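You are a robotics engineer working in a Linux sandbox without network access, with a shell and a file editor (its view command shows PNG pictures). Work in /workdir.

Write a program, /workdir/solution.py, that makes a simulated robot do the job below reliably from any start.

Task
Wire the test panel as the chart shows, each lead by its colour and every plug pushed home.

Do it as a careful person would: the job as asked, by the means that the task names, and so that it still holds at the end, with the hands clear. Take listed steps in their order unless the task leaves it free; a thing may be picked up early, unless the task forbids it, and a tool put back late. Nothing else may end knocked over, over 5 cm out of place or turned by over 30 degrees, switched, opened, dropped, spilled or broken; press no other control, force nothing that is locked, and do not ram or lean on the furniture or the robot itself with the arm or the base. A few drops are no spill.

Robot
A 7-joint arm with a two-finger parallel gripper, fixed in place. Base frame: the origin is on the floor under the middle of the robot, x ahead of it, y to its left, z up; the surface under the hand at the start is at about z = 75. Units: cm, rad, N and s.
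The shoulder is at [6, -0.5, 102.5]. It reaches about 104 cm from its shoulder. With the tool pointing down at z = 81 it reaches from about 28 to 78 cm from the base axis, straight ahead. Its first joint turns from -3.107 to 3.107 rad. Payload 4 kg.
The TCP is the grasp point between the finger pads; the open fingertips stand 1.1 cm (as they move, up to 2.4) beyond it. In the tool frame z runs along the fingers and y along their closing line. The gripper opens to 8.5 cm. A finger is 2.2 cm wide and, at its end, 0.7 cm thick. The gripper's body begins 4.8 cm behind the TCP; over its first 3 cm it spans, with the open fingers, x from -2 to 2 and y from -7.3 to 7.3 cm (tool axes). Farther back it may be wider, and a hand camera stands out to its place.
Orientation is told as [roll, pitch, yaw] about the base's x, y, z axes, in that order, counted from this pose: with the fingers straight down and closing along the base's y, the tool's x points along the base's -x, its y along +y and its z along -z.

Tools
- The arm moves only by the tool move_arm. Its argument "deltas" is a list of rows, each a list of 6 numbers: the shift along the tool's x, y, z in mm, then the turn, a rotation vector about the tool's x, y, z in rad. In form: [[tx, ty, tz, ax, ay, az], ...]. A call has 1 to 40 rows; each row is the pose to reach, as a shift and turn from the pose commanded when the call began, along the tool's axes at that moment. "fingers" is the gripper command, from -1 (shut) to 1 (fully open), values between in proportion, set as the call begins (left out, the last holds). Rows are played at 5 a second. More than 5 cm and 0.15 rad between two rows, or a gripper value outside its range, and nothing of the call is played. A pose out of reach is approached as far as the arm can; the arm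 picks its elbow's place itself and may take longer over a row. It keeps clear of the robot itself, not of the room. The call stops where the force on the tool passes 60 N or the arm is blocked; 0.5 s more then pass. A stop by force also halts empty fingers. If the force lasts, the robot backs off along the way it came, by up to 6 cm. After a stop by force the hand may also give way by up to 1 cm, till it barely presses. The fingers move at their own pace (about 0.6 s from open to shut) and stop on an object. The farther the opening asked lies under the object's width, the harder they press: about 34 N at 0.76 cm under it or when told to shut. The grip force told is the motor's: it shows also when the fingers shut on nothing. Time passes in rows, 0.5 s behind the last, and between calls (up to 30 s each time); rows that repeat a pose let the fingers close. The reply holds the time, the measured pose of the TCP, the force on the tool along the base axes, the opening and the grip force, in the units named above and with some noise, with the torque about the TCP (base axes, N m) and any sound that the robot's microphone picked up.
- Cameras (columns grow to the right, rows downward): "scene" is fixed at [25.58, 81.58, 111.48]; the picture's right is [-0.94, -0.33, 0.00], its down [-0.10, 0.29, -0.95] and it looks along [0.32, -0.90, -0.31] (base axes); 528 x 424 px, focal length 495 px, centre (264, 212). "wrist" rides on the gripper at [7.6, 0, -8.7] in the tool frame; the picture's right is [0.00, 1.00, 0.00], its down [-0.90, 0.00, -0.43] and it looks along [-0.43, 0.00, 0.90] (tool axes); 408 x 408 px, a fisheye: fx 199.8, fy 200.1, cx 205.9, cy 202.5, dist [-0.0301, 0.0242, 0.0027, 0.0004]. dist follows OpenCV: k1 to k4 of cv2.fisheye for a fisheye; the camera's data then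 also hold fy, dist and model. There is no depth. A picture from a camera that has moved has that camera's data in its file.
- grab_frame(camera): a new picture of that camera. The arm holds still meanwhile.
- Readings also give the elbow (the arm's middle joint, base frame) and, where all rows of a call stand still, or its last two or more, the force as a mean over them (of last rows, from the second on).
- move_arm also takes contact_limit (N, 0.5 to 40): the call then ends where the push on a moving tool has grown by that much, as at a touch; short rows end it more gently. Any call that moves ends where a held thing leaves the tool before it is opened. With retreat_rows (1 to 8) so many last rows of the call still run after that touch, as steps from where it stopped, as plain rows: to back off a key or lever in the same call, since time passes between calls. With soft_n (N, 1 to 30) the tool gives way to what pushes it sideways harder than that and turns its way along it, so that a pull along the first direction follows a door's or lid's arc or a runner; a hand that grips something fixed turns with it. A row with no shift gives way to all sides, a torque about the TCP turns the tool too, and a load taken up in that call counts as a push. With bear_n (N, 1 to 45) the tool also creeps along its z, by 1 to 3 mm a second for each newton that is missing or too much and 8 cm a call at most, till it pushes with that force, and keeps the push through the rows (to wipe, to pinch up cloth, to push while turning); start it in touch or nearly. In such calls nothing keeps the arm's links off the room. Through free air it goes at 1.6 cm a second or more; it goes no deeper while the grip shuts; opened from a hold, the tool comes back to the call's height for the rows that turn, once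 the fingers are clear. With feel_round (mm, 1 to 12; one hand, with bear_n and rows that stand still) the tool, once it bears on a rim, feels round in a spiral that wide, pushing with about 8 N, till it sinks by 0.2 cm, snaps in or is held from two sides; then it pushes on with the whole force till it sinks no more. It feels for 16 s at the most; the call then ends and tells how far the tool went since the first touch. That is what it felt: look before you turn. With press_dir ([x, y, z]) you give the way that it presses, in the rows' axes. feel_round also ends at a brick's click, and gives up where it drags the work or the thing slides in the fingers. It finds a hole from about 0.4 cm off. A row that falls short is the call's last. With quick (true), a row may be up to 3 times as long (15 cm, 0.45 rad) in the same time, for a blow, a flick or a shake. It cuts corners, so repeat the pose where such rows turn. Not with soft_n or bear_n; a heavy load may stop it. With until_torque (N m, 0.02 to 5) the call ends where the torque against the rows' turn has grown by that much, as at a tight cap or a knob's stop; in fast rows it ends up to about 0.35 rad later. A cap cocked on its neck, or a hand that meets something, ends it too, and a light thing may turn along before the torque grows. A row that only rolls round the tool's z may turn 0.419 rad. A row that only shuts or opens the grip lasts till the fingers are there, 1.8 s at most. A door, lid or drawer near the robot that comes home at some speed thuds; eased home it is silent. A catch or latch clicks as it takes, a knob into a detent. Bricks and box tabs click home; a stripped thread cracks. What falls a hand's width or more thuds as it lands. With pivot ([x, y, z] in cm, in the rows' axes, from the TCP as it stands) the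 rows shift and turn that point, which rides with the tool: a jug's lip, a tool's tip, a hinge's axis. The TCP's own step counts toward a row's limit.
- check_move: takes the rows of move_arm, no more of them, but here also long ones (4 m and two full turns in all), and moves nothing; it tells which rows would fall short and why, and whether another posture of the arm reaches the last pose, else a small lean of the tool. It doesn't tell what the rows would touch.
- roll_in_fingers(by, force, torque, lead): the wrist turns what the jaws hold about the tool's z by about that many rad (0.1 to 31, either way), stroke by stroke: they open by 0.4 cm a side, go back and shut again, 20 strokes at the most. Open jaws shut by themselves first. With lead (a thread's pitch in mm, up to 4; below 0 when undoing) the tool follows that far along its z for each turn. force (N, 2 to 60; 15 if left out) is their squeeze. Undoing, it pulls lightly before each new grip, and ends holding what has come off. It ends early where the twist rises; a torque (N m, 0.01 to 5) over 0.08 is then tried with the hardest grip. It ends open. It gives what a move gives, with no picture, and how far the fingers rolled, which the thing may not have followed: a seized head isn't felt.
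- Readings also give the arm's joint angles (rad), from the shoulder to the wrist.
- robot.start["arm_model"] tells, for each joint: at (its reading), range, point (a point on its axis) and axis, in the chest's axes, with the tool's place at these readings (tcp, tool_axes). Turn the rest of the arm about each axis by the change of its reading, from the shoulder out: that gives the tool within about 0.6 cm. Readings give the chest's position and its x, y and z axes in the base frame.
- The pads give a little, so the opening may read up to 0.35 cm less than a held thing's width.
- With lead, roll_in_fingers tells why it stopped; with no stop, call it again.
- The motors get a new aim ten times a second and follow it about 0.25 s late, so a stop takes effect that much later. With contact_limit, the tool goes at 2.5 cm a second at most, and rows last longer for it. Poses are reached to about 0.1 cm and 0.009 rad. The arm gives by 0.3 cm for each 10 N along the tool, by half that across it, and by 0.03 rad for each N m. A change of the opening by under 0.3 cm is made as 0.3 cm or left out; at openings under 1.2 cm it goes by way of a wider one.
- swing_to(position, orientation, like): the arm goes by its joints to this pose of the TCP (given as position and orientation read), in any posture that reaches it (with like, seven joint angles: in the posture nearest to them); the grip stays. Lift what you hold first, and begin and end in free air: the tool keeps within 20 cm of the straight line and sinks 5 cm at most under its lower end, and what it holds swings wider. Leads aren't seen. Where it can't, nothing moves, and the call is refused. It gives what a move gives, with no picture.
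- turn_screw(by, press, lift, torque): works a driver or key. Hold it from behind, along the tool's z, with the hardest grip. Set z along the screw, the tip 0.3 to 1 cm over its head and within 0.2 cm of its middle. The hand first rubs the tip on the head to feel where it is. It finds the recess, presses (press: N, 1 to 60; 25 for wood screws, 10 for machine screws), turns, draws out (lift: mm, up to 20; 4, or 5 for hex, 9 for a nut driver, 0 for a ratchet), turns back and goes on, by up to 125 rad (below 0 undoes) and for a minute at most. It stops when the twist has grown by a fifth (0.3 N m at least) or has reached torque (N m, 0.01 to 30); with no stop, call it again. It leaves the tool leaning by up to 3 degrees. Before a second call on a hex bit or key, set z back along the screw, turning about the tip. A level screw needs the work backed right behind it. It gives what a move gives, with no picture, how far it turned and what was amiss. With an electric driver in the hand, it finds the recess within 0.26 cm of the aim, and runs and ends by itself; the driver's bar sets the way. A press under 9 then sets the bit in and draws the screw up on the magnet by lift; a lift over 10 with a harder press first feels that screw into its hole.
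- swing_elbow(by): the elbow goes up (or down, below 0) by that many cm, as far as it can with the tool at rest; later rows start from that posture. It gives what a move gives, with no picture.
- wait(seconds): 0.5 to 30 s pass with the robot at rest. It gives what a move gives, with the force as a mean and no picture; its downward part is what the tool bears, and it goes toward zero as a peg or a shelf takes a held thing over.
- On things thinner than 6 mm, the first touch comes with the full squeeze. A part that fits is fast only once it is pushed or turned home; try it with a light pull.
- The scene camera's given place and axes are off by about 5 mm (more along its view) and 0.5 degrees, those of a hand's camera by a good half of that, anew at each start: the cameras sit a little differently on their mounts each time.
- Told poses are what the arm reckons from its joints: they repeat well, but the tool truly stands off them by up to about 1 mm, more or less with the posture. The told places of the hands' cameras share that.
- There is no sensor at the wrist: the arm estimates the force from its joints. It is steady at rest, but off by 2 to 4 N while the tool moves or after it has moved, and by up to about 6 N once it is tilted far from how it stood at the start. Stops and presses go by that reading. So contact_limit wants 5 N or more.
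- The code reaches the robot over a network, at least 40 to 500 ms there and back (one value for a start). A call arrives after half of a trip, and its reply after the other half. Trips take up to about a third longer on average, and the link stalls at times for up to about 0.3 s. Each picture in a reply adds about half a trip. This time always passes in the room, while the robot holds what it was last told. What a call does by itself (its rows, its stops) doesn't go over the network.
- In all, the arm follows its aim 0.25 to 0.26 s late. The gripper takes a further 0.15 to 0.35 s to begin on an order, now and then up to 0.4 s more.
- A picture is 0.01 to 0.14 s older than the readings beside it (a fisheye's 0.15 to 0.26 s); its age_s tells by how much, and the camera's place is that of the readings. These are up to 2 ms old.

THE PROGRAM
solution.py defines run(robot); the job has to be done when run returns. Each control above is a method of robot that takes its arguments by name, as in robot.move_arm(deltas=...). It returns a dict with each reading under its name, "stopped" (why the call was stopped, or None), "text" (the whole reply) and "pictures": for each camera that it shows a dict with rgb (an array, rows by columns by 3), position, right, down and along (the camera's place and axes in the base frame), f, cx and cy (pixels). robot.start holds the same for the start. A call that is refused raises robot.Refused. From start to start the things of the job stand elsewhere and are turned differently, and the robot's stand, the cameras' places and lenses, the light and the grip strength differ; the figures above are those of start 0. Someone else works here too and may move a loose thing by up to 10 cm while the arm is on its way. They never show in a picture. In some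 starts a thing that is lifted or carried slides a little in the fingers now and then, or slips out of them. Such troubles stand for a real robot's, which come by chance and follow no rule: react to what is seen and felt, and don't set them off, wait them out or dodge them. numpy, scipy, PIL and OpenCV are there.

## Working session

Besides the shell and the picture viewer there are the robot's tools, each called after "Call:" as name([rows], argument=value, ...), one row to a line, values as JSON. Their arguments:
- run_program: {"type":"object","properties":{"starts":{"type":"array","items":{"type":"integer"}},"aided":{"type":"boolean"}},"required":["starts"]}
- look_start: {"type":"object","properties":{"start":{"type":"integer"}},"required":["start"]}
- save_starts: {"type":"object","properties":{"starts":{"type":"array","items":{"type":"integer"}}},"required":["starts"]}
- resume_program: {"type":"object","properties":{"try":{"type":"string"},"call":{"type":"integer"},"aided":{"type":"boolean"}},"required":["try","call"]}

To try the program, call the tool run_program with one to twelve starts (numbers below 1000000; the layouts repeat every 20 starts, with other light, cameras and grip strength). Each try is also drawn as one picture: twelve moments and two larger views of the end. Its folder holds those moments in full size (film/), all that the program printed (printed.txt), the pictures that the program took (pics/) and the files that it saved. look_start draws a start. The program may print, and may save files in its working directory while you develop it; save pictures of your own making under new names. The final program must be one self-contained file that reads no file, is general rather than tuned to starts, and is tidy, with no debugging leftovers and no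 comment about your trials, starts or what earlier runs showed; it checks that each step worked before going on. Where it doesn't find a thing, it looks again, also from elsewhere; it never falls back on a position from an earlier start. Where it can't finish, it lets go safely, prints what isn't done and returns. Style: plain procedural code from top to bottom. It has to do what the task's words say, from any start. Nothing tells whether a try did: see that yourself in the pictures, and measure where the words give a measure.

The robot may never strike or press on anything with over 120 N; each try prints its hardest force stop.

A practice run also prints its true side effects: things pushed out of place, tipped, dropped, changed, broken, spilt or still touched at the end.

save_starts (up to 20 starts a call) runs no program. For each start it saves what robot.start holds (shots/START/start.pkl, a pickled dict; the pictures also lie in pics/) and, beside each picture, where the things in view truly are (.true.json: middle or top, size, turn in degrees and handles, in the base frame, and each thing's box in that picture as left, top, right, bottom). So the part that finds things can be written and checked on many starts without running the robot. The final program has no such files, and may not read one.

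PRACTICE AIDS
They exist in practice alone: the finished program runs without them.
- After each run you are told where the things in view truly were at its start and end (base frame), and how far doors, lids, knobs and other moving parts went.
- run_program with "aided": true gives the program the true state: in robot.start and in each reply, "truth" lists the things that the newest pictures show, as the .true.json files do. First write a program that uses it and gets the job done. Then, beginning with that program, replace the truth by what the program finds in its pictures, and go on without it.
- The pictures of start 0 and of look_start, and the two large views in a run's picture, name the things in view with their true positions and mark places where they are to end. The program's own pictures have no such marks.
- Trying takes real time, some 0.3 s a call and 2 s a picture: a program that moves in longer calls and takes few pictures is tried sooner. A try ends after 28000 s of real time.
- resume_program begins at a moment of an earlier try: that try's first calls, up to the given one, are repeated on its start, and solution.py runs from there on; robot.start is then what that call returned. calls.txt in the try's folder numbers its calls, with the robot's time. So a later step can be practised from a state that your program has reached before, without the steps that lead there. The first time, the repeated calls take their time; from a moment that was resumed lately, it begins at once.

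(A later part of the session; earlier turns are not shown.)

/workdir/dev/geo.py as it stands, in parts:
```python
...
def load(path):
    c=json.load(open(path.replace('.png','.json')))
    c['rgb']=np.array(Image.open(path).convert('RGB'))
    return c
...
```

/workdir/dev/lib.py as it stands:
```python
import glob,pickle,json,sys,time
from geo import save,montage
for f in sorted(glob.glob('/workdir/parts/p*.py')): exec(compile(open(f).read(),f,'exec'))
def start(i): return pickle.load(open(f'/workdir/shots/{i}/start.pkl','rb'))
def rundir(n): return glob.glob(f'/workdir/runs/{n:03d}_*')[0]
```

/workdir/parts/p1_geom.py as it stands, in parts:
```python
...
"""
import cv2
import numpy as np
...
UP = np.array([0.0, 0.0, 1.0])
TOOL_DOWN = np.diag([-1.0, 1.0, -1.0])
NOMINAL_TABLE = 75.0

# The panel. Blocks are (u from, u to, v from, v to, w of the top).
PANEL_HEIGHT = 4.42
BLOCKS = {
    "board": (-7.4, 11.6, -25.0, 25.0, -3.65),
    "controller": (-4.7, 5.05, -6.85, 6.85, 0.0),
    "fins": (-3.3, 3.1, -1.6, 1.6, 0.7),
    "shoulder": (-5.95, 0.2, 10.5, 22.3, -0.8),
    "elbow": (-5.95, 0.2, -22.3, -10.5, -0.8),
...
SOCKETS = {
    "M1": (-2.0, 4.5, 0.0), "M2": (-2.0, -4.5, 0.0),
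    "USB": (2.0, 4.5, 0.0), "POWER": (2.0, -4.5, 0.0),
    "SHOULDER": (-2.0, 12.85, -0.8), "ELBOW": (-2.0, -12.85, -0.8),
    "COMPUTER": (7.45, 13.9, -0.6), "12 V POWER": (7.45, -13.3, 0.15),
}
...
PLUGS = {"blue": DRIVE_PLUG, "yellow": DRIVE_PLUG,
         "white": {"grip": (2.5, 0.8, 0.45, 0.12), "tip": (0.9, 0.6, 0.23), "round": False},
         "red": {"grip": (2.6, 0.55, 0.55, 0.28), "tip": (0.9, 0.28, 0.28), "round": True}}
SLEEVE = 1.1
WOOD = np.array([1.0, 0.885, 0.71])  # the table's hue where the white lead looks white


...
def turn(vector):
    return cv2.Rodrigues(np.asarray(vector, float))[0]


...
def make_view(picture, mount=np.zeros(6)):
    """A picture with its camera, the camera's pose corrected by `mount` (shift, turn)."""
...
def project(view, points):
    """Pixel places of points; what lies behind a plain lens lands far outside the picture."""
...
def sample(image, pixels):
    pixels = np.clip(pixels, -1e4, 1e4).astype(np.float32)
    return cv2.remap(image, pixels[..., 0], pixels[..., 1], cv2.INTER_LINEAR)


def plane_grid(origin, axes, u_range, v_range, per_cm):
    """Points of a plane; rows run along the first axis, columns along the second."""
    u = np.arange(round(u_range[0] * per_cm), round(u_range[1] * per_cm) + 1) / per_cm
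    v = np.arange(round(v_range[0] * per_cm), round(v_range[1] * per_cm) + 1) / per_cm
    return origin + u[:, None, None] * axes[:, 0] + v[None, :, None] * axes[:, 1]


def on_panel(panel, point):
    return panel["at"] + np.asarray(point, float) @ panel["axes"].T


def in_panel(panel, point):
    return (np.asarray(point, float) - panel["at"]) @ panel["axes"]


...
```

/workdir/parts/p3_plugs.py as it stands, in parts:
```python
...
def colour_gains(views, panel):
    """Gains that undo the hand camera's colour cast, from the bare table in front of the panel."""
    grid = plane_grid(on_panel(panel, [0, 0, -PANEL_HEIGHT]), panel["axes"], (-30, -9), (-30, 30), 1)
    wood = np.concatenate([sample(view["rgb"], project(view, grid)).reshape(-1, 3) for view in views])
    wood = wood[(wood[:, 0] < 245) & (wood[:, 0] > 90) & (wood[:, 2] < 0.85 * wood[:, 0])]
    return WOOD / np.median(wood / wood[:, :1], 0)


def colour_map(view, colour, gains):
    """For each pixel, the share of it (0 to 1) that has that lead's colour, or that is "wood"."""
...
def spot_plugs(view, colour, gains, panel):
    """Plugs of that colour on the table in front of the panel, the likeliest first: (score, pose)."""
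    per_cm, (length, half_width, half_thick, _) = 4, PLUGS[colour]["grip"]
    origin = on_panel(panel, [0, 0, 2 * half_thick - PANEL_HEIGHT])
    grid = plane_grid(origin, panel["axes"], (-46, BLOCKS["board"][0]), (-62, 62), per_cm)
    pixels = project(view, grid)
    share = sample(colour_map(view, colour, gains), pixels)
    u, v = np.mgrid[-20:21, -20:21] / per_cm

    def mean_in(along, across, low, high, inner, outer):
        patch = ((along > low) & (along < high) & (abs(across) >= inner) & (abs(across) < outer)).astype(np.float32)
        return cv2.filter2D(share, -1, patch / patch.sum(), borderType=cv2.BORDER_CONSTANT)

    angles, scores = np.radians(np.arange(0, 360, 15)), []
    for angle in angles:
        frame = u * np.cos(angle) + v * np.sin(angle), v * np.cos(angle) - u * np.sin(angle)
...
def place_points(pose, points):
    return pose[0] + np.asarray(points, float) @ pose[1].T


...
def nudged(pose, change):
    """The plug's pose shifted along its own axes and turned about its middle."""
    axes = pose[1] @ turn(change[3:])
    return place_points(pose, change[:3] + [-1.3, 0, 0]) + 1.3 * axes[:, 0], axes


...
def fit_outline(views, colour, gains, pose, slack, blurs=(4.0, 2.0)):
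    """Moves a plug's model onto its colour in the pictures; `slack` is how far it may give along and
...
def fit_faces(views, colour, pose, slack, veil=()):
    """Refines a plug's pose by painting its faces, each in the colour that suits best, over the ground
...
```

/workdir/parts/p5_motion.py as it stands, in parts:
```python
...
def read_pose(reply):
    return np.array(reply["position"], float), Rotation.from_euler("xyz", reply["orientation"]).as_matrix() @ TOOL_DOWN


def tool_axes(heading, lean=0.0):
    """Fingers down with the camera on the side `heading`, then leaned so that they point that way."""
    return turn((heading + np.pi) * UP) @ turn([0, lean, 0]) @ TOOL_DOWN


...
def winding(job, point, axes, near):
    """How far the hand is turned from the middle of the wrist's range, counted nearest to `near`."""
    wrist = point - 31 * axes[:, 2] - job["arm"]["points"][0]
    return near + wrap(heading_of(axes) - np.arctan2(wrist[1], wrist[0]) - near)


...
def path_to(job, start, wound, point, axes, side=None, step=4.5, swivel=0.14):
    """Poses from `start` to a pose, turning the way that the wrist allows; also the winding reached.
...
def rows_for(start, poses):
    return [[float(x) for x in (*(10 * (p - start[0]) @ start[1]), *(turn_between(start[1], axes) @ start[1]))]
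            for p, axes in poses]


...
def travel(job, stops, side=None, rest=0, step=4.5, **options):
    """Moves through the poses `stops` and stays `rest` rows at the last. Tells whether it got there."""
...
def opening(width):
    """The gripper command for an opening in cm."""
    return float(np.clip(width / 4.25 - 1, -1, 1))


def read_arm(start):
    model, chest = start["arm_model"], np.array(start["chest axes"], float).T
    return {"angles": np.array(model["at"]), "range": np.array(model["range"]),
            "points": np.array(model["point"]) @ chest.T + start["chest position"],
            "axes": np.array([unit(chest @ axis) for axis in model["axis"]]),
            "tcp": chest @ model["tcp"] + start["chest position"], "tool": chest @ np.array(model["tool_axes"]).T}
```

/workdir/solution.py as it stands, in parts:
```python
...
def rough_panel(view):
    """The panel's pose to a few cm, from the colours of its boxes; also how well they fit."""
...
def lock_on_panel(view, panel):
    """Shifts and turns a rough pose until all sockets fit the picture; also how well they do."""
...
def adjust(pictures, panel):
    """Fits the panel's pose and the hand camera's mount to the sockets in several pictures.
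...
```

View /workdir/pics/a.png

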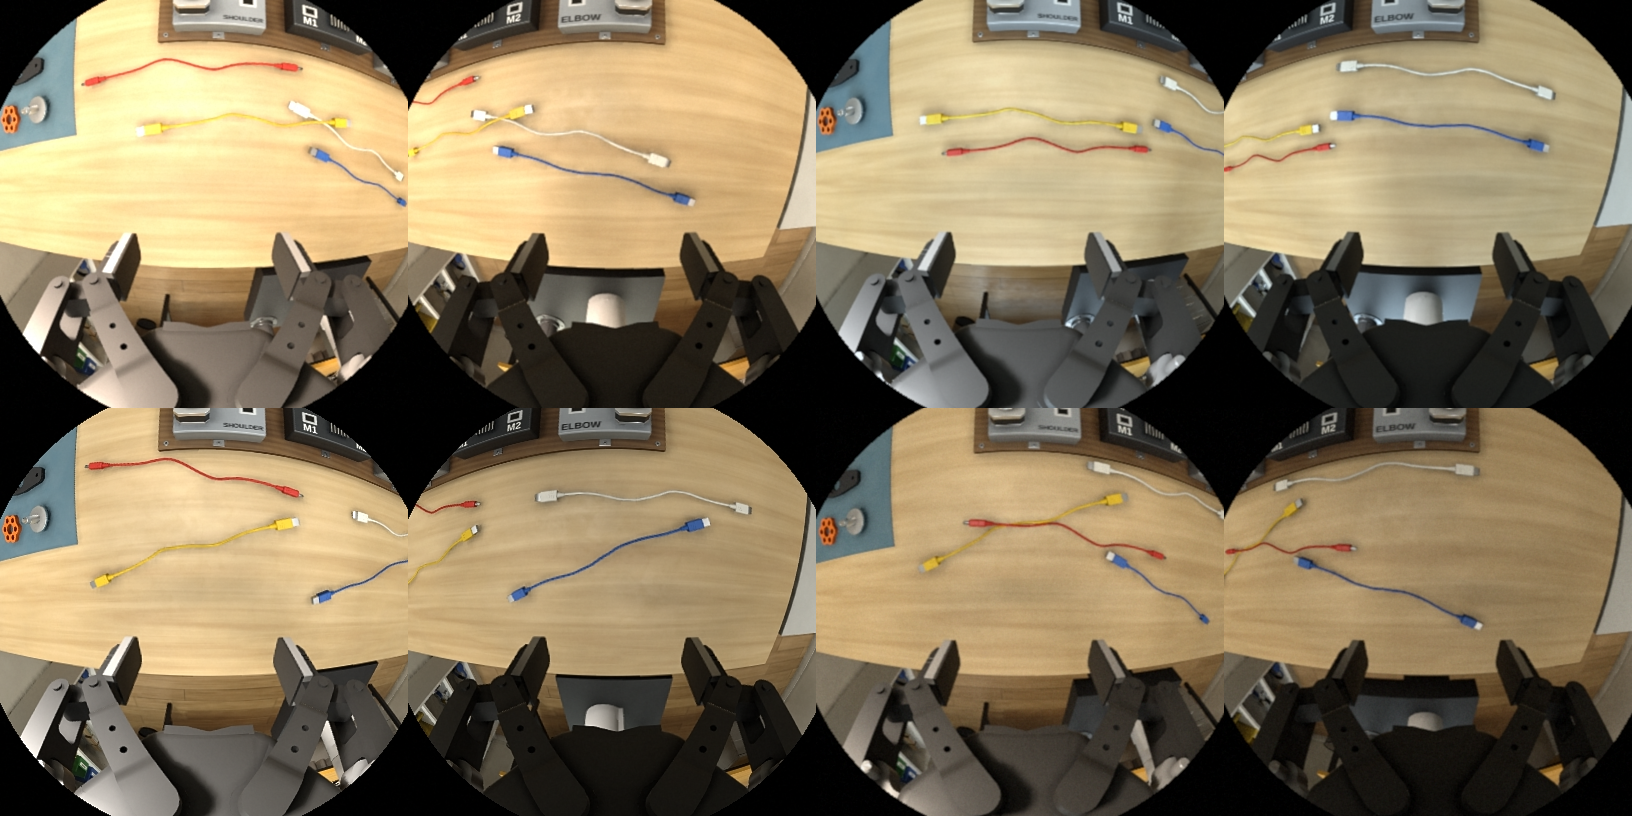

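```bash
cd /workdir; python3 - <<'E'
p='parts/p3_plugs.py'; s=open(p).read()
s=s.replace('''    grid = plane_grid(origin, panel["axes"], (-46, BLOCKS["board"][0]), (-62, 62), per_cm)
    pixels = project(view, grid)
    share = sample(colour_map(view, colour, gains), pixels)
''','''    middle = in_panel(panel, view["at"])[1]
    grid = plane_grid(origin, panel["axes"], (-41, BLOCKS["board"][0]), (middle - 34, middle + 34), per_cm)
    pixels = project(view, grid)
    share = sample(colour_map(view, colour, gains), pixels) * (pixels[..., 1] < FINGER_ROW).astype(np.float32)
''')
open(p,'w').write(s)
p='parts/p1_geom.py'; s=open(p).read()
s=s.replace('''NOMINAL_TABLE = 75.0
''','''NOMINAL_TABLE = 75.0
CAMERA = np.array([7.6, 0.0, -8.7])  # the hand camera, in tool axes
FINGER_ROW = 226  # below this row the hand's picture shows the gripper

# The chart: colour, socket on the controller, other socket. The back row comes first,
# because the hand reaches it across the front row.
LEADS = [("white", "USB", "COMPUTER"), ("red", "POWER", "12 V POWER"),
         ("blue", "M1", "SHOULDER"), ("yellow", "M2", "ELBOW")]
''')
s=s.replace('''SLEEVE = 1.1
''','''SLEEVE = 1.1
PLUGGED = np.array([[0.0, 0, -1], [0, -1, 0], [-1, 0, 0]])  # a seated plug's axes, in panel axes
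''')
open(p,'w').write(s)
E
cat > parts/p4_plan.py <<'E'


# ---------------------------------------------------------------- planning a grip

def gripper_points(width):
    """Points on the outside of the hand at that opening, in tool axes."""
    half, tip = width / 2, 2.4 - 0.018 * width ** 2
    rings = [(tip - back, 1.1, y) for back, outer in ((0, 0.7), (0.6, 1.0), (1.2, 1.35), (2.5, 1.35), (4.0, 1.35))
             for y in (half, half + outer / 2, half + outer)]
    rings += [(tip - 4.4, 1.4, half + 3.1), (-4.5, 2.0, 5.0 + half / 2), (-6.5, 2.0, 6.7 + half / 7), (-8, 2.0, 6.0)]
    points = [(x, side * y, z) for z, wide, y in rings for x in (-wide, -wide / 2, 0, wide) for side in (-1, 1)]
    points += [(radius * np.cos(a), radius * np.sin(a), z) for a in np.arange(12) * np.pi / 6
               for z, radius in ((-8, 3.8), (-12, 4.0), (-16, 4.7), (-23, 4.7), (-31, 5.0))]
    for xs, ys, zs in (((-5.5,), (-2, 2), (-12, -8)), ((6.5, 10), (-1.5, 1.5), (-11.7, -8.3)),
                       ((8.2,), (-4.6, 0, 4.6), (-16.5, -14))):
        points += [(x, y, z) for x in xs for y in ys for z in zs]
    return np.array(points)


def room_round(job, points, arches=False):
    """The least distance of points from the table and from the things on the panel."""
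    local = in_panel(job["panel"], points)
    height = local[:, 2] + PANEL_HEIGHT
    boxes = list(BLOCKS.values()) + [(u - 0.7, u + 0.7, v - 0.9, v + 0.9, w + 4.5)
                                     for u, v, w in map(SOCKETS.get, job["seated"])]
    boxes += [(-6, 11, -17, 17, 12)] if arches and job["seated"] else []
    boxes += [(-25, 30, 40, 90, -1.0)]
    gaps = [np.max([u0 - local[:, 0], local[:, 0] - u1, v0 - local[:, 1], local[:, 1] - v1, local[:, 2] - top], 0).min()
            for u0, u1, v0, v1, top in boxes[:-1]]
    chart = (0.8 * (13 - local[:, 0]) + 0.58 * height).min()
    return height.min(), min(*gaps, chart)


def clutter_map(job, views, colour, centre):
    """Heights of the other leads above the table round `centre`, five cells to the cm."""
    heights = np.zeros((121, 121), np.float32)
    for view in views:
        others = np.max([colour_map(view, other, job["gains"]) for other in PLUGS if other != colour], 0)
        for level, top, size in ((0.2, 0.4, 1), (0.8, 1.25, 4)):
            grid = plane_grid(np.array([*centre[:2], job["table"] + level]), np.eye(3), (-12, 12), (-12, 12), 5)
            pixels = project(view, grid)
            covered = (sample(others, pixels) > 0.45) & (pixels[..., 1] < FINGER_ROW)
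            covered &= in_panel(job["panel"], grid)[..., 0] < BLOCKS["board"][0]
            heights = np.maximum(heights, top * ndimage.binary_opening(covered, np.ones((size, size))))
    return centre, ndimage.grey_dilation(heights, 2)


def tool_for(hold, point, axes):
    """The tool's pose that puts a held plug at this pose; `hold` is the plug's pose in tool axes."""
    tool = axes @ hold[1].T
    return point - tool @ hold[0], tool


def hold_for(slant, depth):
    """A plug's pose between the fingers. They come from its top and behind, `slant` off its top's normal,
    reach `depth` below its axis and end just behind the grip's front face."""
    c, s = np.cos(slant), np.sin(slant)
    axes = np.array([[c, 0, s], [0, -1, 0], [s, 0, -c]])
    return np.array([-1.1, 0, 2.35]) + axes @ [0.4 + 2.2 * c, 0, depth], axes


def plan_grip(job, colour, pose, clutter):
    """The ways to take a plug, the best first: (cost, the tool's pose, the plug's pose, opening, hold)."""
    _, wide, thick, _ = PLUGS[colour]["grip"]
    centre, heights = clutter
    plans = []
    for face in np.arange(0, 2 * np.pi, np.pi / 2 if PLUGS[colour]["round"] else np.pi):
        for roll, slant, depth, play in product((0, -0.12, 0.12, -0.25, 0.25), np.radians([50, 42, 34]),
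                                                (1.2, 0.8, thick - 0.12, thick - 0.42), (0.65, 0.4)):
            axes = pose[1] @ turn([face + roll, 0, 0])
            if axes[2, 2] < 0.15:
                continue
            hold, width = hold_for(slant, depth), 2 * (wide + play)
            tool = tool_for(hold, pose[0], axes)
            points = np.concatenate([place_points(tool, gripper_points(width)) + lift * axes[:, 2] for lift in (0, 1.5, 3)])
            floor, room = room_round(job, points)
            if floor < 0.05 or room < 0.35:
                continue
            cells = np.clip(np.round((points[:, :2] - centre[:2]) * 5).astype(int) + 60, 0, 120)
            pressed = max(0, (heights[cells[:, 0], cells[:, 1]] - points[:, 2] + job["table"]).max())
            cost = 12 * pressed + 10 * abs(roll) + 4 * abs(slant - np.radians(50)) + 1.5 * (0.65 - play)
            cost += np.interp(depth - thick, [-0.42, -0.12, 0.6], [2.0, 0.4, 0]) + (1 - axes[2, 2])
            cost += 2 * max(0, 1 - room) + (2 * max(0, 0.5 - floor) if depth > thick else 0)
            plans.append((cost, tool, (pose[0], axes), width, hold))
    return sorted(plans, key=lambda plan: plan[0])


def view_pose(job, target, offset, heading):
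    """A safe pose of the tool that shows `target` from `offset` beside it, turned near `heading`."""
    best = (np.inf, None)
    for height, swing, lean in product((14, 17, 20, 24), np.arange(-4, 4) * np.pi / 4, (0, -0.3, 0.3)):
        camera = target + offset * height / 14 + height * UP
        ahead = (target - camera) @ [np.cos(heading + swing), np.sin(heading + swing), 0]
        axes = tool_axes(heading + swing, np.arctan2(ahead, height) + 0.17 + lean)
        point = camera - axes @ CAMERA
        reach = np.linalg.norm(point - 31 * axes[:, 2] - job["arm"]["points"][1])
        cost = 0.4 * height + abs(swing) + 2 * abs(lean) + 3 * (1 + axes[2, 2])
        if cost < best[0] and 29 < reach < 68 and abs(winding(job, point, axes, 0.0)) < 2.3:
            if min(room_round(job, place_points((point, axes), gripper_points(3.0)), True)) > 3:
                best = (cost, (point, axes))
    return best[1]
E
sed -i 's/^import cv2$/from itertools import product\n\nimport cv2/' parts/p1_geom.py
cat >> parts/p5_motion.py <<'E'


def in_reach(job, stops):
    poses, wound = [], job["winding"]
    for point, axes in stops:
        leg, wound = path_to(job, poses[-1] if poses else job["aim"], wound, point, axes, 1, 9, 0.3)
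        poses += leg
    return "would fall short" not in job["robot"].check_move(deltas=rows_for(job["aim"], poses[:40]))


def hop(job, goal, height, **options):
    """Goes to a pose by way of at least that height above the table."""
    level = job["table"] + height
    above = [(np.array([*point[:2], max(point[2], level)]), axes) for point, axes in (job["aim"], goal)]
    return travel(job, above + [goal], **options)


def set_fingers(job, width):
    return play(job, [job["aim"]] * 5, fingers=opening(width))
E
cat > parts/p6_job.py <<'E'


# ---------------------------------------------------------------- the steps of the job

def panel_pose(job, point, swing=0.0, lean=0.0):
    """A pose of the tool given in panel axes."""
    axes = job["panel"]["axes"]
    return on_panel(job["panel"], point), tool_axes(np.arctan2(axes[1, 0], axes[0, 0]) + swing, lean)


def measure_panel(job):
    """Finds the panel, then fits its pose and the hand camera's mount to pictures from all round."""
    job["panel"], score = rough_panel(make_view(job["robot"].start["pictures"]["scene"]))
    side = np.sign(job["winding"])
    travel(job, [panel_pose(job, [-6, 0, 21], np.pi, -0.3)], side, rest=2)
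    views = [look(job)]
    job["panel"], score = lock_on_panel(views[0], job["panel"])
    for point, swing, lean in [([0, 0, 9], np.pi, -0.6), ([0, -8 * side, 11], side * np.pi / 2, 0), ([-8, 0, 10], 0, 0),
                               ([-3, 0, 7], 0, 0.55), ([0, 8 * side, 11], -side * np.pi / 2, 0)]:
        travel(job, [panel_pose(job, point, swing, lean)], side, rest=2)
        views.append(look(job))
    job["panel"], job["mount"], count, error = adjust([view["raw"] for view in views], job["panel"])
    job["table"] = job["panel"]["at"][2] - PANEL_HEIGHT
    job["gains"] = colour_gains(views, job["panel"])
    say("panel", job["panel"]["at"], score, count, error, job["gains"])
    return count >= 20 and error < 0.5


def survey(job, colour, places):
    """Looks down on the table from these places. Lists the plugs of that colour: (pose, picture)."""
    found = []
    for u, v in places:
        hop(job, panel_pose(job, [u, v, 16]), 18, rest=2, fingers=opening(3.0))
        view = look(job)
        for score, pose in spot_plugs(view, colour, job["gains"], job["panel"]):
            if score > 0.45:
                found.append((score - 0.01 * np.linalg.norm(pose[0] - view["at"]), pose, view))
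    plugs = []
    for score, pose, view in sorted(found, key=lambda item: -item[0]):
        if all(np.linalg.norm(pose[0] - other[0]) > 5 for other, _ in plugs):
            plugs.append((pose, view))
            say("  spotted", colour, round(score, 2), in_panel(job["panel"], pose[0]))
    return plugs


def locate(job, colour, pose, first_view, lying):
    """Looks closely from three sides at a spotted plug. Returns its pose and the pictures, or None."""
    middle, across = place_points(pose, [-1.3, 0, 0]), pose[1][:, 1]
    heading = np.arctan2(pose[1][1, 0], pose[1][0, 0])
    goals = [view_pose(job, middle, offset, heading) for offset in (9 * across, -9 * across)]
    views = []
    for goal in sorted((goal for goal in goals if goal), key=lambda goal: np.linalg.norm(goal[0] - job["aim"][0])):
        hop(job, goal, 8 if lying else 16, rest=2)
        views.append(look(job))
    views += [first_view] * (len(views) < 2)
    ray = (first_view["at"] - middle) / (first_view["at"] - middle)[2]
    guesses = [nudged((pose[0] + ray * height, pose[1]), np.array([0, 0, 0, 0, pitch, 0]))
               for height, pitch in ((0, 0), (0.7, 0.3), (1.4, 0.6), (2.2, 0.9), (3.2, 0.6))[:2 if lying else 5]]
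    pose, match = max((fit_outline(views, colour, job["gains"], guess, [1, 1, 1, 0.01, 0.5, 0.5], (4.0,))
                       for guess in guesses), key=lambda fit: fit[1])
    pose, match = fit_outline(views, colour, job["gains"], pose, [1, 1, 1, 0.01, 0.5, 0.5], (3.0, 2.0))
    say("  outline", round(match, 2))
    if match < 0.75:
        return None
    rolls = (0, 0.8) if PLUGS[colour]["round"] else (0, 0.8, 1.57, -0.8)
    fits = [fit_faces(views, colour, (pose[0], pose[1] @ turn([roll, 0, 0])), [0.5, 0.5, 0.5, 0.7, 0.3, 0.3]) for roll in rolls]
    pose, cost = min(fits, key=lambda fit: fit[1])
    report(job, colour, pose, "faces", [(round(c, 2), roll_of(p)) for p, c in fits])
    thick = PLUGS[colour]["grip"][2]
    flat = turn(np.arctan2(pose[1][1, 0], pose[1][0, 0]) * UP)
    if abs(pose[1][2, 0]) < 0.09 and place_points(pose, [-1.3, 0, 0])[2] - job["table"] < thick + 0.15:
        if abs(pose[1][2, 1]) < 0.25 or PLUGS[colour]["round"]:
            pose = (np.array([*pose[0][:2], job["table"] + thick]), flat)
    return pose, views


def take(job, colour, pose, views):
    """Grips a plug. Returns its pose in tool axes, or None."""
    plans = plan_grip(job, colour, pose, clutter_map(job, views, colour, pose[0]))
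    for cost, (point, axes), plug, width, hold in plans[:12]:
        away = plug[1][:, 2]
        if in_reach(job, [(point + 3 * away + 6 * UP, axes), (point, axes)]):
            break
    else:
        return None
    say("  plan", round(cost, 2), "width", width, "hold", hold[0], "slant", np.degrees(np.arccos(hold[1][0, 0])), "up", away[2])
    if not hop(job, (point + 3 * away, axes), 10, side=1, rest=3, fingers=opening(width)):
        return None
    view = look(job)
    seen, match = fit_outline([view], colour, job["gains"], plug, [1, 1, 0.01, 0.01, 0.01, 0.3], (3.0, 2.0))
    say("  confirm", round(match, 2), (seen[0] - plug[0]) @ plug[1])
    if match < 0.6 or np.linalg.norm(seen[0] - plug[0]) > 0.5:
        return None
    travel(job, [(point + 1.0 * away, axes)], 1, step=1.0)
    travel(job, [(point, axes)], 1, rest=2, step=0.25, contact_limit=7)
    reply = set_fingers(job, 0)
    tool = read_pose(reply)
    hold = ((plug[0] - tool[0]) @ tool[1] * [1, 0, 1], hold[1])
    say("  gripped", reply["width"], hold[0], "short", (tool[0] - point) @ plug[1])
    if abs(reply["width"] - 2 * PLUGS[colour]["grip"][1] + 0.03) > 0.2:
        set_fingers(job, width)
        travel(job, [(point + 5 * away, axes)], 1)
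        return None
    travel(job, [(point + 2 * away + 3 * UP, axes)], 1, rest=2, step=1.5)
    check_hold(job, colour, hold)
    return hold


def plug_pose(job, hold, point, swing=np.pi, pitch=np.pi / 2, tip=0.0):
    """The tool's pose for a held plug at a point in panel axes: turned by `swing` from pointing
    along u, pitched down, and then tipped so that its cable falls to the left."""
    axes = turn([-tip, 0, 0]) @ turn(swing * UP) @ turn([0, pitch, 0])
    return tool_for(hold, on_panel(job["panel"], point), job["panel"]["axes"] @ axes)


def trail(job, hold, socket):
    """Lifts the whole lead and draws it toward the socket, so that its far plug lies in front and left of it."""
    u, v, w = SOCKETS[socket]
    point, axes = job["aim"]
    travel(job, [(point + 10 * UP, axes), plug_pose(job, hold, [-24, v + 8, 23], np.pi / 2, 0.5),
                 plug_pose(job, hold, [-26, v + 8, 23], np.pi, 1.0),
                 plug_pose(job, hold, [-26, v + 10, 21], np.pi, 1.3, 0.8)], 1, rest=3, step=3)
    peek(job, "hang")
    travel(job, [plug_pose(job, hold, [-24, v, 5], np.pi, 1.3, 0.8)], 1, step=2, rest=1)
    peek(job, "laid")
    travel(job, [plug_pose(job, hold, [u - 3, v, w + 5], np.pi, 1.5, 0.3)], 1, step=2)


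def push_home(job, colour, hold, socket):
    """Feels for the socket's hole and pushes the plug in. Tells whether it clicked."""
    u, v, w = SOCKETS[socket]
    tip = PLUGS[colour]["tip"][0]

    def height():
        return in_panel(job["panel"], place_points(read_pose(job["reply"]), hold[0]))[2] - w

    travel(job, [plug_pose(job, hold, [u - 1, v, w + tip + 2.5])], 1, rest=2, step=3)
    check_hold(job, colour, hold)
    job["heard"] = []
    for du, dv in [(0, 0), (0.18, 0), (-0.18, 0), (0.36, 0), (-0.36, 0)]:
        travel(job, [plug_pose(job, hold, [u + du, v + dv, w + tip + 0.35])], 1, rest=2, step=1.0)
        travel(job, [plug_pose(job, hold, [u + du, v + dv, w + 0.1])], 1, rest=1, step=0.15, contact_limit=7)
        say("  poke", du, dv, round(tip - height(), 2), job["reply"]["contact_force"], job["heard"])
        if tip - height() > 0.3:
            travel(job, [plug_pose(job, hold, [u + du, v + dv, w - 1.2])], 1, rest=2, step=0.2, contact_limit=28)
            say("  push", round(height(), 2), job["reply"]["contact_force"], job["heard"])
            if "snap" in job["heard"]:
                return True
    return False


def let_go(job, width):
    point, axes = read_pose(job["reply"])
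    travel(job, [(point, axes)], 1, rest=1)
    set_fingers(job, width)
    travel(job, [(point - 7 * axes[:, 2], axes), (point - 14 * axes[:, 2] + 3 * UP, axes)], 1, step=2.5)


def first_plug(job, colour, socket):
    plugs = survey(job, colour, [(-26, 18), (-26, -18)])
    options = []
    for pose, view in plugs[:3]:
        plans = plan_grip(job, colour, pose, clutter_map(job, [view], colour, pose[0]))
        options.append((plans[0][0] if plans else 20, pose, view))
        say("  option", options[-1][0])
    for _, pose, view in sorted(options, key=lambda option: option[0]):
        found = locate(job, colour, pose, view, True)
        hold = found and take(job, colour, *found)
        if hold:
            trail(job, hold, socket)
            done = push_home(job, colour, hold, socket)
            let_go(job, 2 * PLUGS[colour]["grip"][1] + 1.3)
            peek(job, "first in")
            return done
    return False


def second_plug(job, colour, first, socket):
    plugs = survey(job, colour, [(-24, SOCKETS[first][1] + 13)])
    for pose, view in plugs[:1]:
        found = locate(job, colour, pose, view, False)
        hold = found and take(job, colour, *found)
        if hold:
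            u, v, w = SOCKETS[socket]
            point, axes = job["aim"]
            travel(job, [(point + 5 * UP, axes), plug_pose(job, hold, [-10, (v + in_panel(job["panel"], point)[1]) / 2, 7], 2.8, 1.2),
                         plug_pose(job, hold, [-8, v, 7])], 1, step=3)
            done = push_home(job, colour, hold, socket)
            let_go(job, 2 * PLUGS[colour]["grip"][1] + 1.3)
            peek(job, "second in")
            return done
    return False


def check_hold(job, colour, hold):
    view = look(job)
    report(job, colour, (place_points(read_pose(job["reply"]), hold[0]), read_pose(job["reply"])[1] @ hold[1]), "held", job["reply"]["width"])
E
cat > dev/dbg.py <<'E'


# ---- development only
import pickle as _pickle
_LOG = {"shots": [], "events": [], "truth": []}
_look, _note = look, note
_FILE = open("log.txt", "w")
np.set_printoptions(precision=2, suppress=True, linewidth=200)


def log(*words):
    print(*words, file=_FILE, flush=True)


def say(*words):
    log(">>", *[round(float(w), 2) if isinstance(w, float) else w for w in words])


def _keep(job, c, reply):
    c = dict(c); c["truth"] = reply.get("truth"); c["pose"] = read_pose(job["reply"]); c["gains"] = job.get("gains")
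    c["width"] = job["reply"]["width"]; c["mount"] = job["mount"]; c["panel"] = job.get("panel"); c["time"] = job["reply"]["time"]
    _LOG["shots"].append(c); _LOG["truth"] = reply.get("truth") or []
    job["calls"] = job.get("calls", 0) + 1
    return c


def look(job):
    reply = job["robot"].grab_frame(camera="wrist")
    c = _keep(job, reply["pictures"]["wrist"], reply)
    log(">> [shot %d]" % (len(_LOG["shots"]) - 1))
    view = make_view(c, job["mount"]); view["n"] = len(_LOG["shots"]) - 1
    return view


def peek(job, tag):
    reply = job["robot"].grab_frame(camera="scene")
    _keep(job, reply["pictures"]["scene"], reply)
    h = np.degrees(np.arctan2(job["panel"]["axes"][1, 0], job["panel"]["axes"][0, 0]))
    say("[scene %d]" % (len(_LOG["shots"]) - 1), tag, "t%.0f" % job["reply"]["time"], *["%s y%d t%d;" % (in_panel(job["panel"], t["centre"]).round(1), (t["yaw"] - h + 90) % 180 - 90, t["tilt"])
        for t in _LOG["truth"] if t["name"] == job.get("colour", "") + " plug"])


def roll_of(pose):
    return int((np.degrees(Rotation.from_matrix(pose[1]).as_euler("xyz")[0]) + 90) % 180 - 90)


def report(job, colour, pose, tag, *more):
    L = PLUGS[colour]; c = place_points(pose, [(L["tip"][0] - L["grip"][0] - SLEEVE) / 2, 0, 0])
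    ts = [t for t in _LOG["truth"] if t["name"] == colour + " plug"]
    _LOG["events"].append((tag, colour, pose, len(_LOG["shots"]) - 1))
    text = ""
    if ts:
        t = min(ts, key=lambda t: np.linalg.norm(c - t["centre"]))
        yaw = np.degrees(np.arctan2(pose[1][1, 1], pose[1][0, 1]))
        text = "err(d,w,n) %s yaw %.1f tilt %.1f" % ((c - t["centre"]) @ pose[1], (yaw - t["yaw"] + 90) % 180 - 90, np.degrees(np.arccos(abs(pose[1][2, 0]))) - t["tilt"])
    say("  " + tag, in_panel(job["panel"], c).round(1), "rpy", np.degrees(Rotation.from_matrix(job["panel"]["axes"].T @ pose[1]).as_euler("xyz")).round(0) if abs(pose[1][2, 0]) < 0.99 else "", text, *more)


def note(job, reply, aim=None):
    _note(job, reply, aim)
    job["calls"] = job.get("calls", 0) + 1
    log("   t%.1f" % reply["time"], in_panel(job["panel"], reply["position"]) if "panel" in job else "", np.round(reply["orientation"], 2), "F", reply["contact_force"], "w", reply["width"],
          "q", np.round(reply["joint angles"], 2), "el", reply["elbow"][2], reply.get("heard") or "", str(reply["stopped"] or "")[:70])
    return reply


def dump():
    _pickle.dump(_LOG["shots"], open("shots.pkl", "wb"))
    _pickle.dump(_LOG["events"], open("events.pkl", "wb"))
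E
cat > dev/main3.py <<'E'


def run(robot):
    job = {"robot": robot, "arm": read_arm(robot.start), "mount": np.zeros(6), "heard": [], "seated": []}
    note(job, robot.start)
    try:
        measure_panel(job)
        for colour, first, second in LEADS:
            job["colour"] = colour
            say("=====", colour)
            if not first_plug(job, colour, first):
                break
            job["seated"].append(first)
            if not second_plug(job, colour, first, second):
                break
            job["seated"].append(second)
        print(job["seated"])
    finally:
        dump()
E
cat parts/p*.py dev/dbg.py dev/main3.py > solution.py; python3 -c "
import ast;ast.parse(open('solution.py').read())"; python3 -m pyflakes solution.py 2>&1 | head
cat > dev/t7.py <<'E'
from t3 import *
sh=pickle.load(open(f'runs/008_start1/shots.pkl','rb')); P=sh[-1]['panel']
V=[make_view(c,sh[-1]['mount']) for c in sh]; g=colour_gains(V[:6],P); print(g)
job=dict(panel=P,gains=g,table=P['at'][2]-PANEL_HEIGHT,seated=[],arm=read_arm(start(1)))
for colour in PLUGS:
  for i in (6,7):
    for sc,p in spot_plugs(V[i],colour,g,P):
        if sc<0.45: continue
        t0=time.time(); pl=plan_grip(job,colour,p,clutter_map(job,[V[i]],colour,p[0])); t1=time.time()
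        m=place_points(p,[-1.3,0,0]); hd=np.arctan2(p[1][1,0],p[1][0,0])
        vp=[view_pose(job,m,k*p[1][:,1],hd) for k in (9,-9)]
        print(colour,round(sc,2),in_panel(P,p[0]).round(1),len(pl),[(round(x[0],2),x[3],x[4][0].round(2)) for x in pl[:1]],round(t1-t0,2),[in_panel(P,v[0]).round(0) for v in vp],round(time.time()-t1,2))
E
python3 dev/t7.py
```

```text
python3.13: No module named pyflakes
[1.         1.04592912 1.1735753 ]
blue 0.65 [-22.9   4.3  -3.8] 24 [(np.float64(0.4), 2.8, array([0.43, 0.  , 3.43]))] 0.23 [array([-34.,  -3.,   3.]), array([-17.,  -8.,   3.])] 0.02
blue 0.81 [-22.7   3.8  -3.8] 24 [(np.float64(0.96), 2.8, array([0.73, 0.  , 3.35]))] 0.2 [array([-34.,  -4.,   3.]), array([-17.,  -8.,   3.])] 0.02
blue 0.53 [-34.4 -25.6  -3.8] 24 [(np.float64(0.96), 2.8, array([0.73, 0.  , 3.35]))] 0.13 [array([-22., -21.,   3.]), array([-40., -27.,   1.])] 0.01
yellow 0.91 [-13.7   3.7  -3.8] 24 [(np.float64(0.4), 2.8, array([0.43, 0.  , 3.43]))] 0.13 [array([-14.,  12.,   4.]), array([-25.,  11.,   3.])] 0.01
yellow 0.87 [-24.1  33.   -3.8] 24 [(np.float64(0.4), 2.8, array([0.43, 0.  , 3.43]))] 0.14 [array([-30.,  21.,   3.]), array([-19.,  28.,   1.])] 0.02
yellow 0.89 [-13.7   3.   -3.8] 24 [(np.float64(0.4), 2.8, array([0.43, 0.  , 3.43]))] 0.13 [array([-14.,  11.,   4.]), array([-25.,  10.,   3.])] 0.02
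white 0.97 [-9.2  8.  -4. ] 0 [] 0.13 [array([-18.,  -2.,   2.]), array([-1.,  2.,  7.])] 0.02
white 0.98 [-9.2  7.5 -4. ] 0 [] 0.08 [array([-18.,  -2.,   2.]), array([-1.,  1.,  7.])] 0.02
white 0.95 [-10.5 -24.   -4. ] 5 [(np.float64(4.44), 2.4000000000000004, array([0.09, 0.  , 3.72]))] 0.17 [array([-12., -23.,   5.]), array([-20., -14.,   2.])] 0.02
red 0.84 [-21.8  -5.5  -3.9] 24 [(np.float64(0.4), 2.4000000000000004, array([0.4 , 0.  , 3.46]))] 0.21 [array([-18.,   2.,   4.]), array([-25., -10.,   4.])] 0.02
red 0.75 [-17.9  25.3  -3.9] 24 [(np.float64(0.4), 2.4000000000000004, array([0.4 , 0.  , 3.46]))] 0.21 [array([-29.,  18.,   2.]), array([-18.,  17.,   4.])] 0.02
red 0.78 [-21.8  -6.   -3.9] 24 [(np.float64(0.4), 2.4000000000000004, array([0.4 , 0.  , 3.46]))] 0.2 [array([-18.,   1.,   4.]), array([-25., -11.,   4.])] 0.01
```

Call:
run_program(starts=[0,3,10], aided=true)

```text
start 0: the program ran to its end; ended at 92 s after 50 calls; force stops 0; side effects: none; picture: runs/010_start0/film.png
truly, at the start (base frame, cm): blue lead middle [50.6, -17.6, 75.4]; blue plug middle [51.8, -2.8, 75.6], turned -4.0 degrees; blue plug middle [49.6, -32.4, 75.6], turned -4.0 degrees; yellow lead middle [45.6, 18.5, 75.5]; yellow plug middle [48.7, 32.9, 75.6], turned -8.0 degrees; yellow plug middle [40.8, 4.4, 75.6], turned -21.0 degrees; white lead middle [49.9, -3.6, 75.3]; white plug middle [53.3, 10.7, 75.4], turned -13.0 degrees; white plug middle [46.8, -17.9, 75.4], turned -13.0 degrees; red lead middle [43.5, 20.3, 75.3]; red plug middle [41.7, 34.9, 75.5], turned 6.0 degrees; red plug middle [46.0, 5.9, 75.5], turned 13.0 degrees
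truly, at the end (base frame, cm): blue lead middle [50.6, -17.6, 75.4]; blue plug middle [51.8, -2.8, 75.6], turned -4.0 degrees; blue plug middle [49.6, -32.4, 75.6], turned -4.0 degrees; yellow lead middle [45.6, 18.5, 75.5]; yellow plug middle [48.7, 32.9, 75.6], turned -8.0 degrees; yellow plug middle [40.8, 4.4, 75.6], turned -22.0 degrees; white lead middle [66.1, 17.0, 77.8]; white plug middle [53.1, 22.2, 76.2], turned -17.0 degrees; red lead middle [43.5, 20.3, 75.3]; red plug middle [41.7, 34.9, 75.5], turned 6.0 degrees; red plug middle [46.0, 5.9, 75.5], turned 14.0 degrees; wiring chart middle [89.0, 3.1, 88.3], turned -89.0 degrees
[]

start 3: the program ran to its end; ended at 101 s after 49 calls; force stops 0; side effects: none; picture: runs/010_start3/film.png
truly, at the start (base frame, cm): blue lead middle [5.8, -37.8, 75.4]; blue plug middle [19.6, -32.4, 75.6], turned -68.0 degrees; blue plug middle [-8.0, -43.4, 75.6], turned -68.0 degrees; yellow lead middle [42.7, -39.3, 75.4]; yellow plug middle [56.9, -34.8, 75.6], turned -73.0 degrees; yellow plug middle [28.5, -43.6, 75.6], turned -73.0 degrees; white lead middle [-1.5, -47.3, 75.3]; white plug middle [13.2, -47.4, 75.4], turned -90.0 degrees; white plug middle [-16.1, -47.4, 75.4], turned -90.0 degrees; red lead middle [42.2, -51.3, 75.3]; red plug middle [56.7, -53.7, 75.5], turned -100.0 degrees; red plug middle [27.7, -48.6, 75.5], turned -100.0 degrees
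truly, at the end (base frame, cm): blue lead middle [5.8, -37.8, 75.4]; blue plug middle [19.6, -32.4, 75.6], turned -68.0 degrees; blue plug middle [-8.0, -43.4, 75.6], turned -68.0 degrees; yellow lead middle [42.7, -39.3, 75.4]; yellow plug middle [56.9, -34.8, 75.6], turned -73.0 degrees; yellow plug middle [28.5, -43.6, 75.6], turned -73.0 degrees; white lead middle [33.0, -61.0, 78.9]; white plug middle [25.5, -66.2, 80.4], turned 32.0 degrees; white plug middle [37.7, -47.9, 76.1], turned 75.0 degrees; red lead middle [42.2, -51.3, 75.3]; red plug middle [56.7, -53.7, 75.5], turned -100.0 degrees; red plug middle [27.7, -48.6, 75.5], turned -100.0 degrees; wiring chart middle [25.5, -85.0, 88.3], turned 180.0 degrees
[]

start 10: the program ran to its end; ended at 84 s after 50 calls; force stops 0; side effects: none; picture: runs/010_start10/film.png
truly, at the start (base frame, cm): blue lead middle [46.4, -3.5, 75.4]; blue plug middle [48.6, 11.2, 75.6], turned -8.0 degrees; blue plug middle [44.4, -18.2, 75.6], turned -8.0 degrees; yellow lead middle [47.7, 33.0, 75.4]; yellow plug middle [48.1, 47.8, 75.6], turned -2.0 degrees; yellow plug middle [47.3, 18.1, 75.6], turned -2.0 degrees; white lead middle [54.6, -4.3, 75.3]; white plug middle [56.2, 10.3, 75.4], turned -6.0 degrees; white plug middle [53.1, -18.8, 75.4], turned -6.0 degrees; red lead middle [43.4, 30.1, 75.3]; red plug middle [42.7, 44.7, 75.5], turned 3.0 degrees; red plug middle [44.0, 15.4, 75.5], turned 3.0 degrees
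truly, at the end (base frame, cm): blue lead middle [46.4, -3.5, 75.4]; blue plug middle [48.5, 11.2, 75.6], turned -9.0 degrees; blue plug middle [44.4, -18.2, 75.6], turned -8.0 degrees; yellow lead middle [47.7, 33.0, 75.4]; yellow plug middle [48.1, 47.8, 75.6], turned -2.0 degrees; yellow plug middle [47.3, 18.1, 75.6], turned -2.0 degrees; white lead middle [67.2, 23.5, 79.1]; white plug middle [53.6, 25.6, 76.0], turned -5.0 degrees; white plug middle [72.6, 18.2, 80.3], turned 166.0 degrees; red lead middle [43.4, 30.1, 75.3]; red plug middle [42.7, 44.7, 75.5], turned 3.0 degrees; red plug middle [44.0, 15.4, 75.5], turned 3.0 degrees; wiring chart middle [90.1, 14.3, 88.3], turned -90.0 degrees
[]
```

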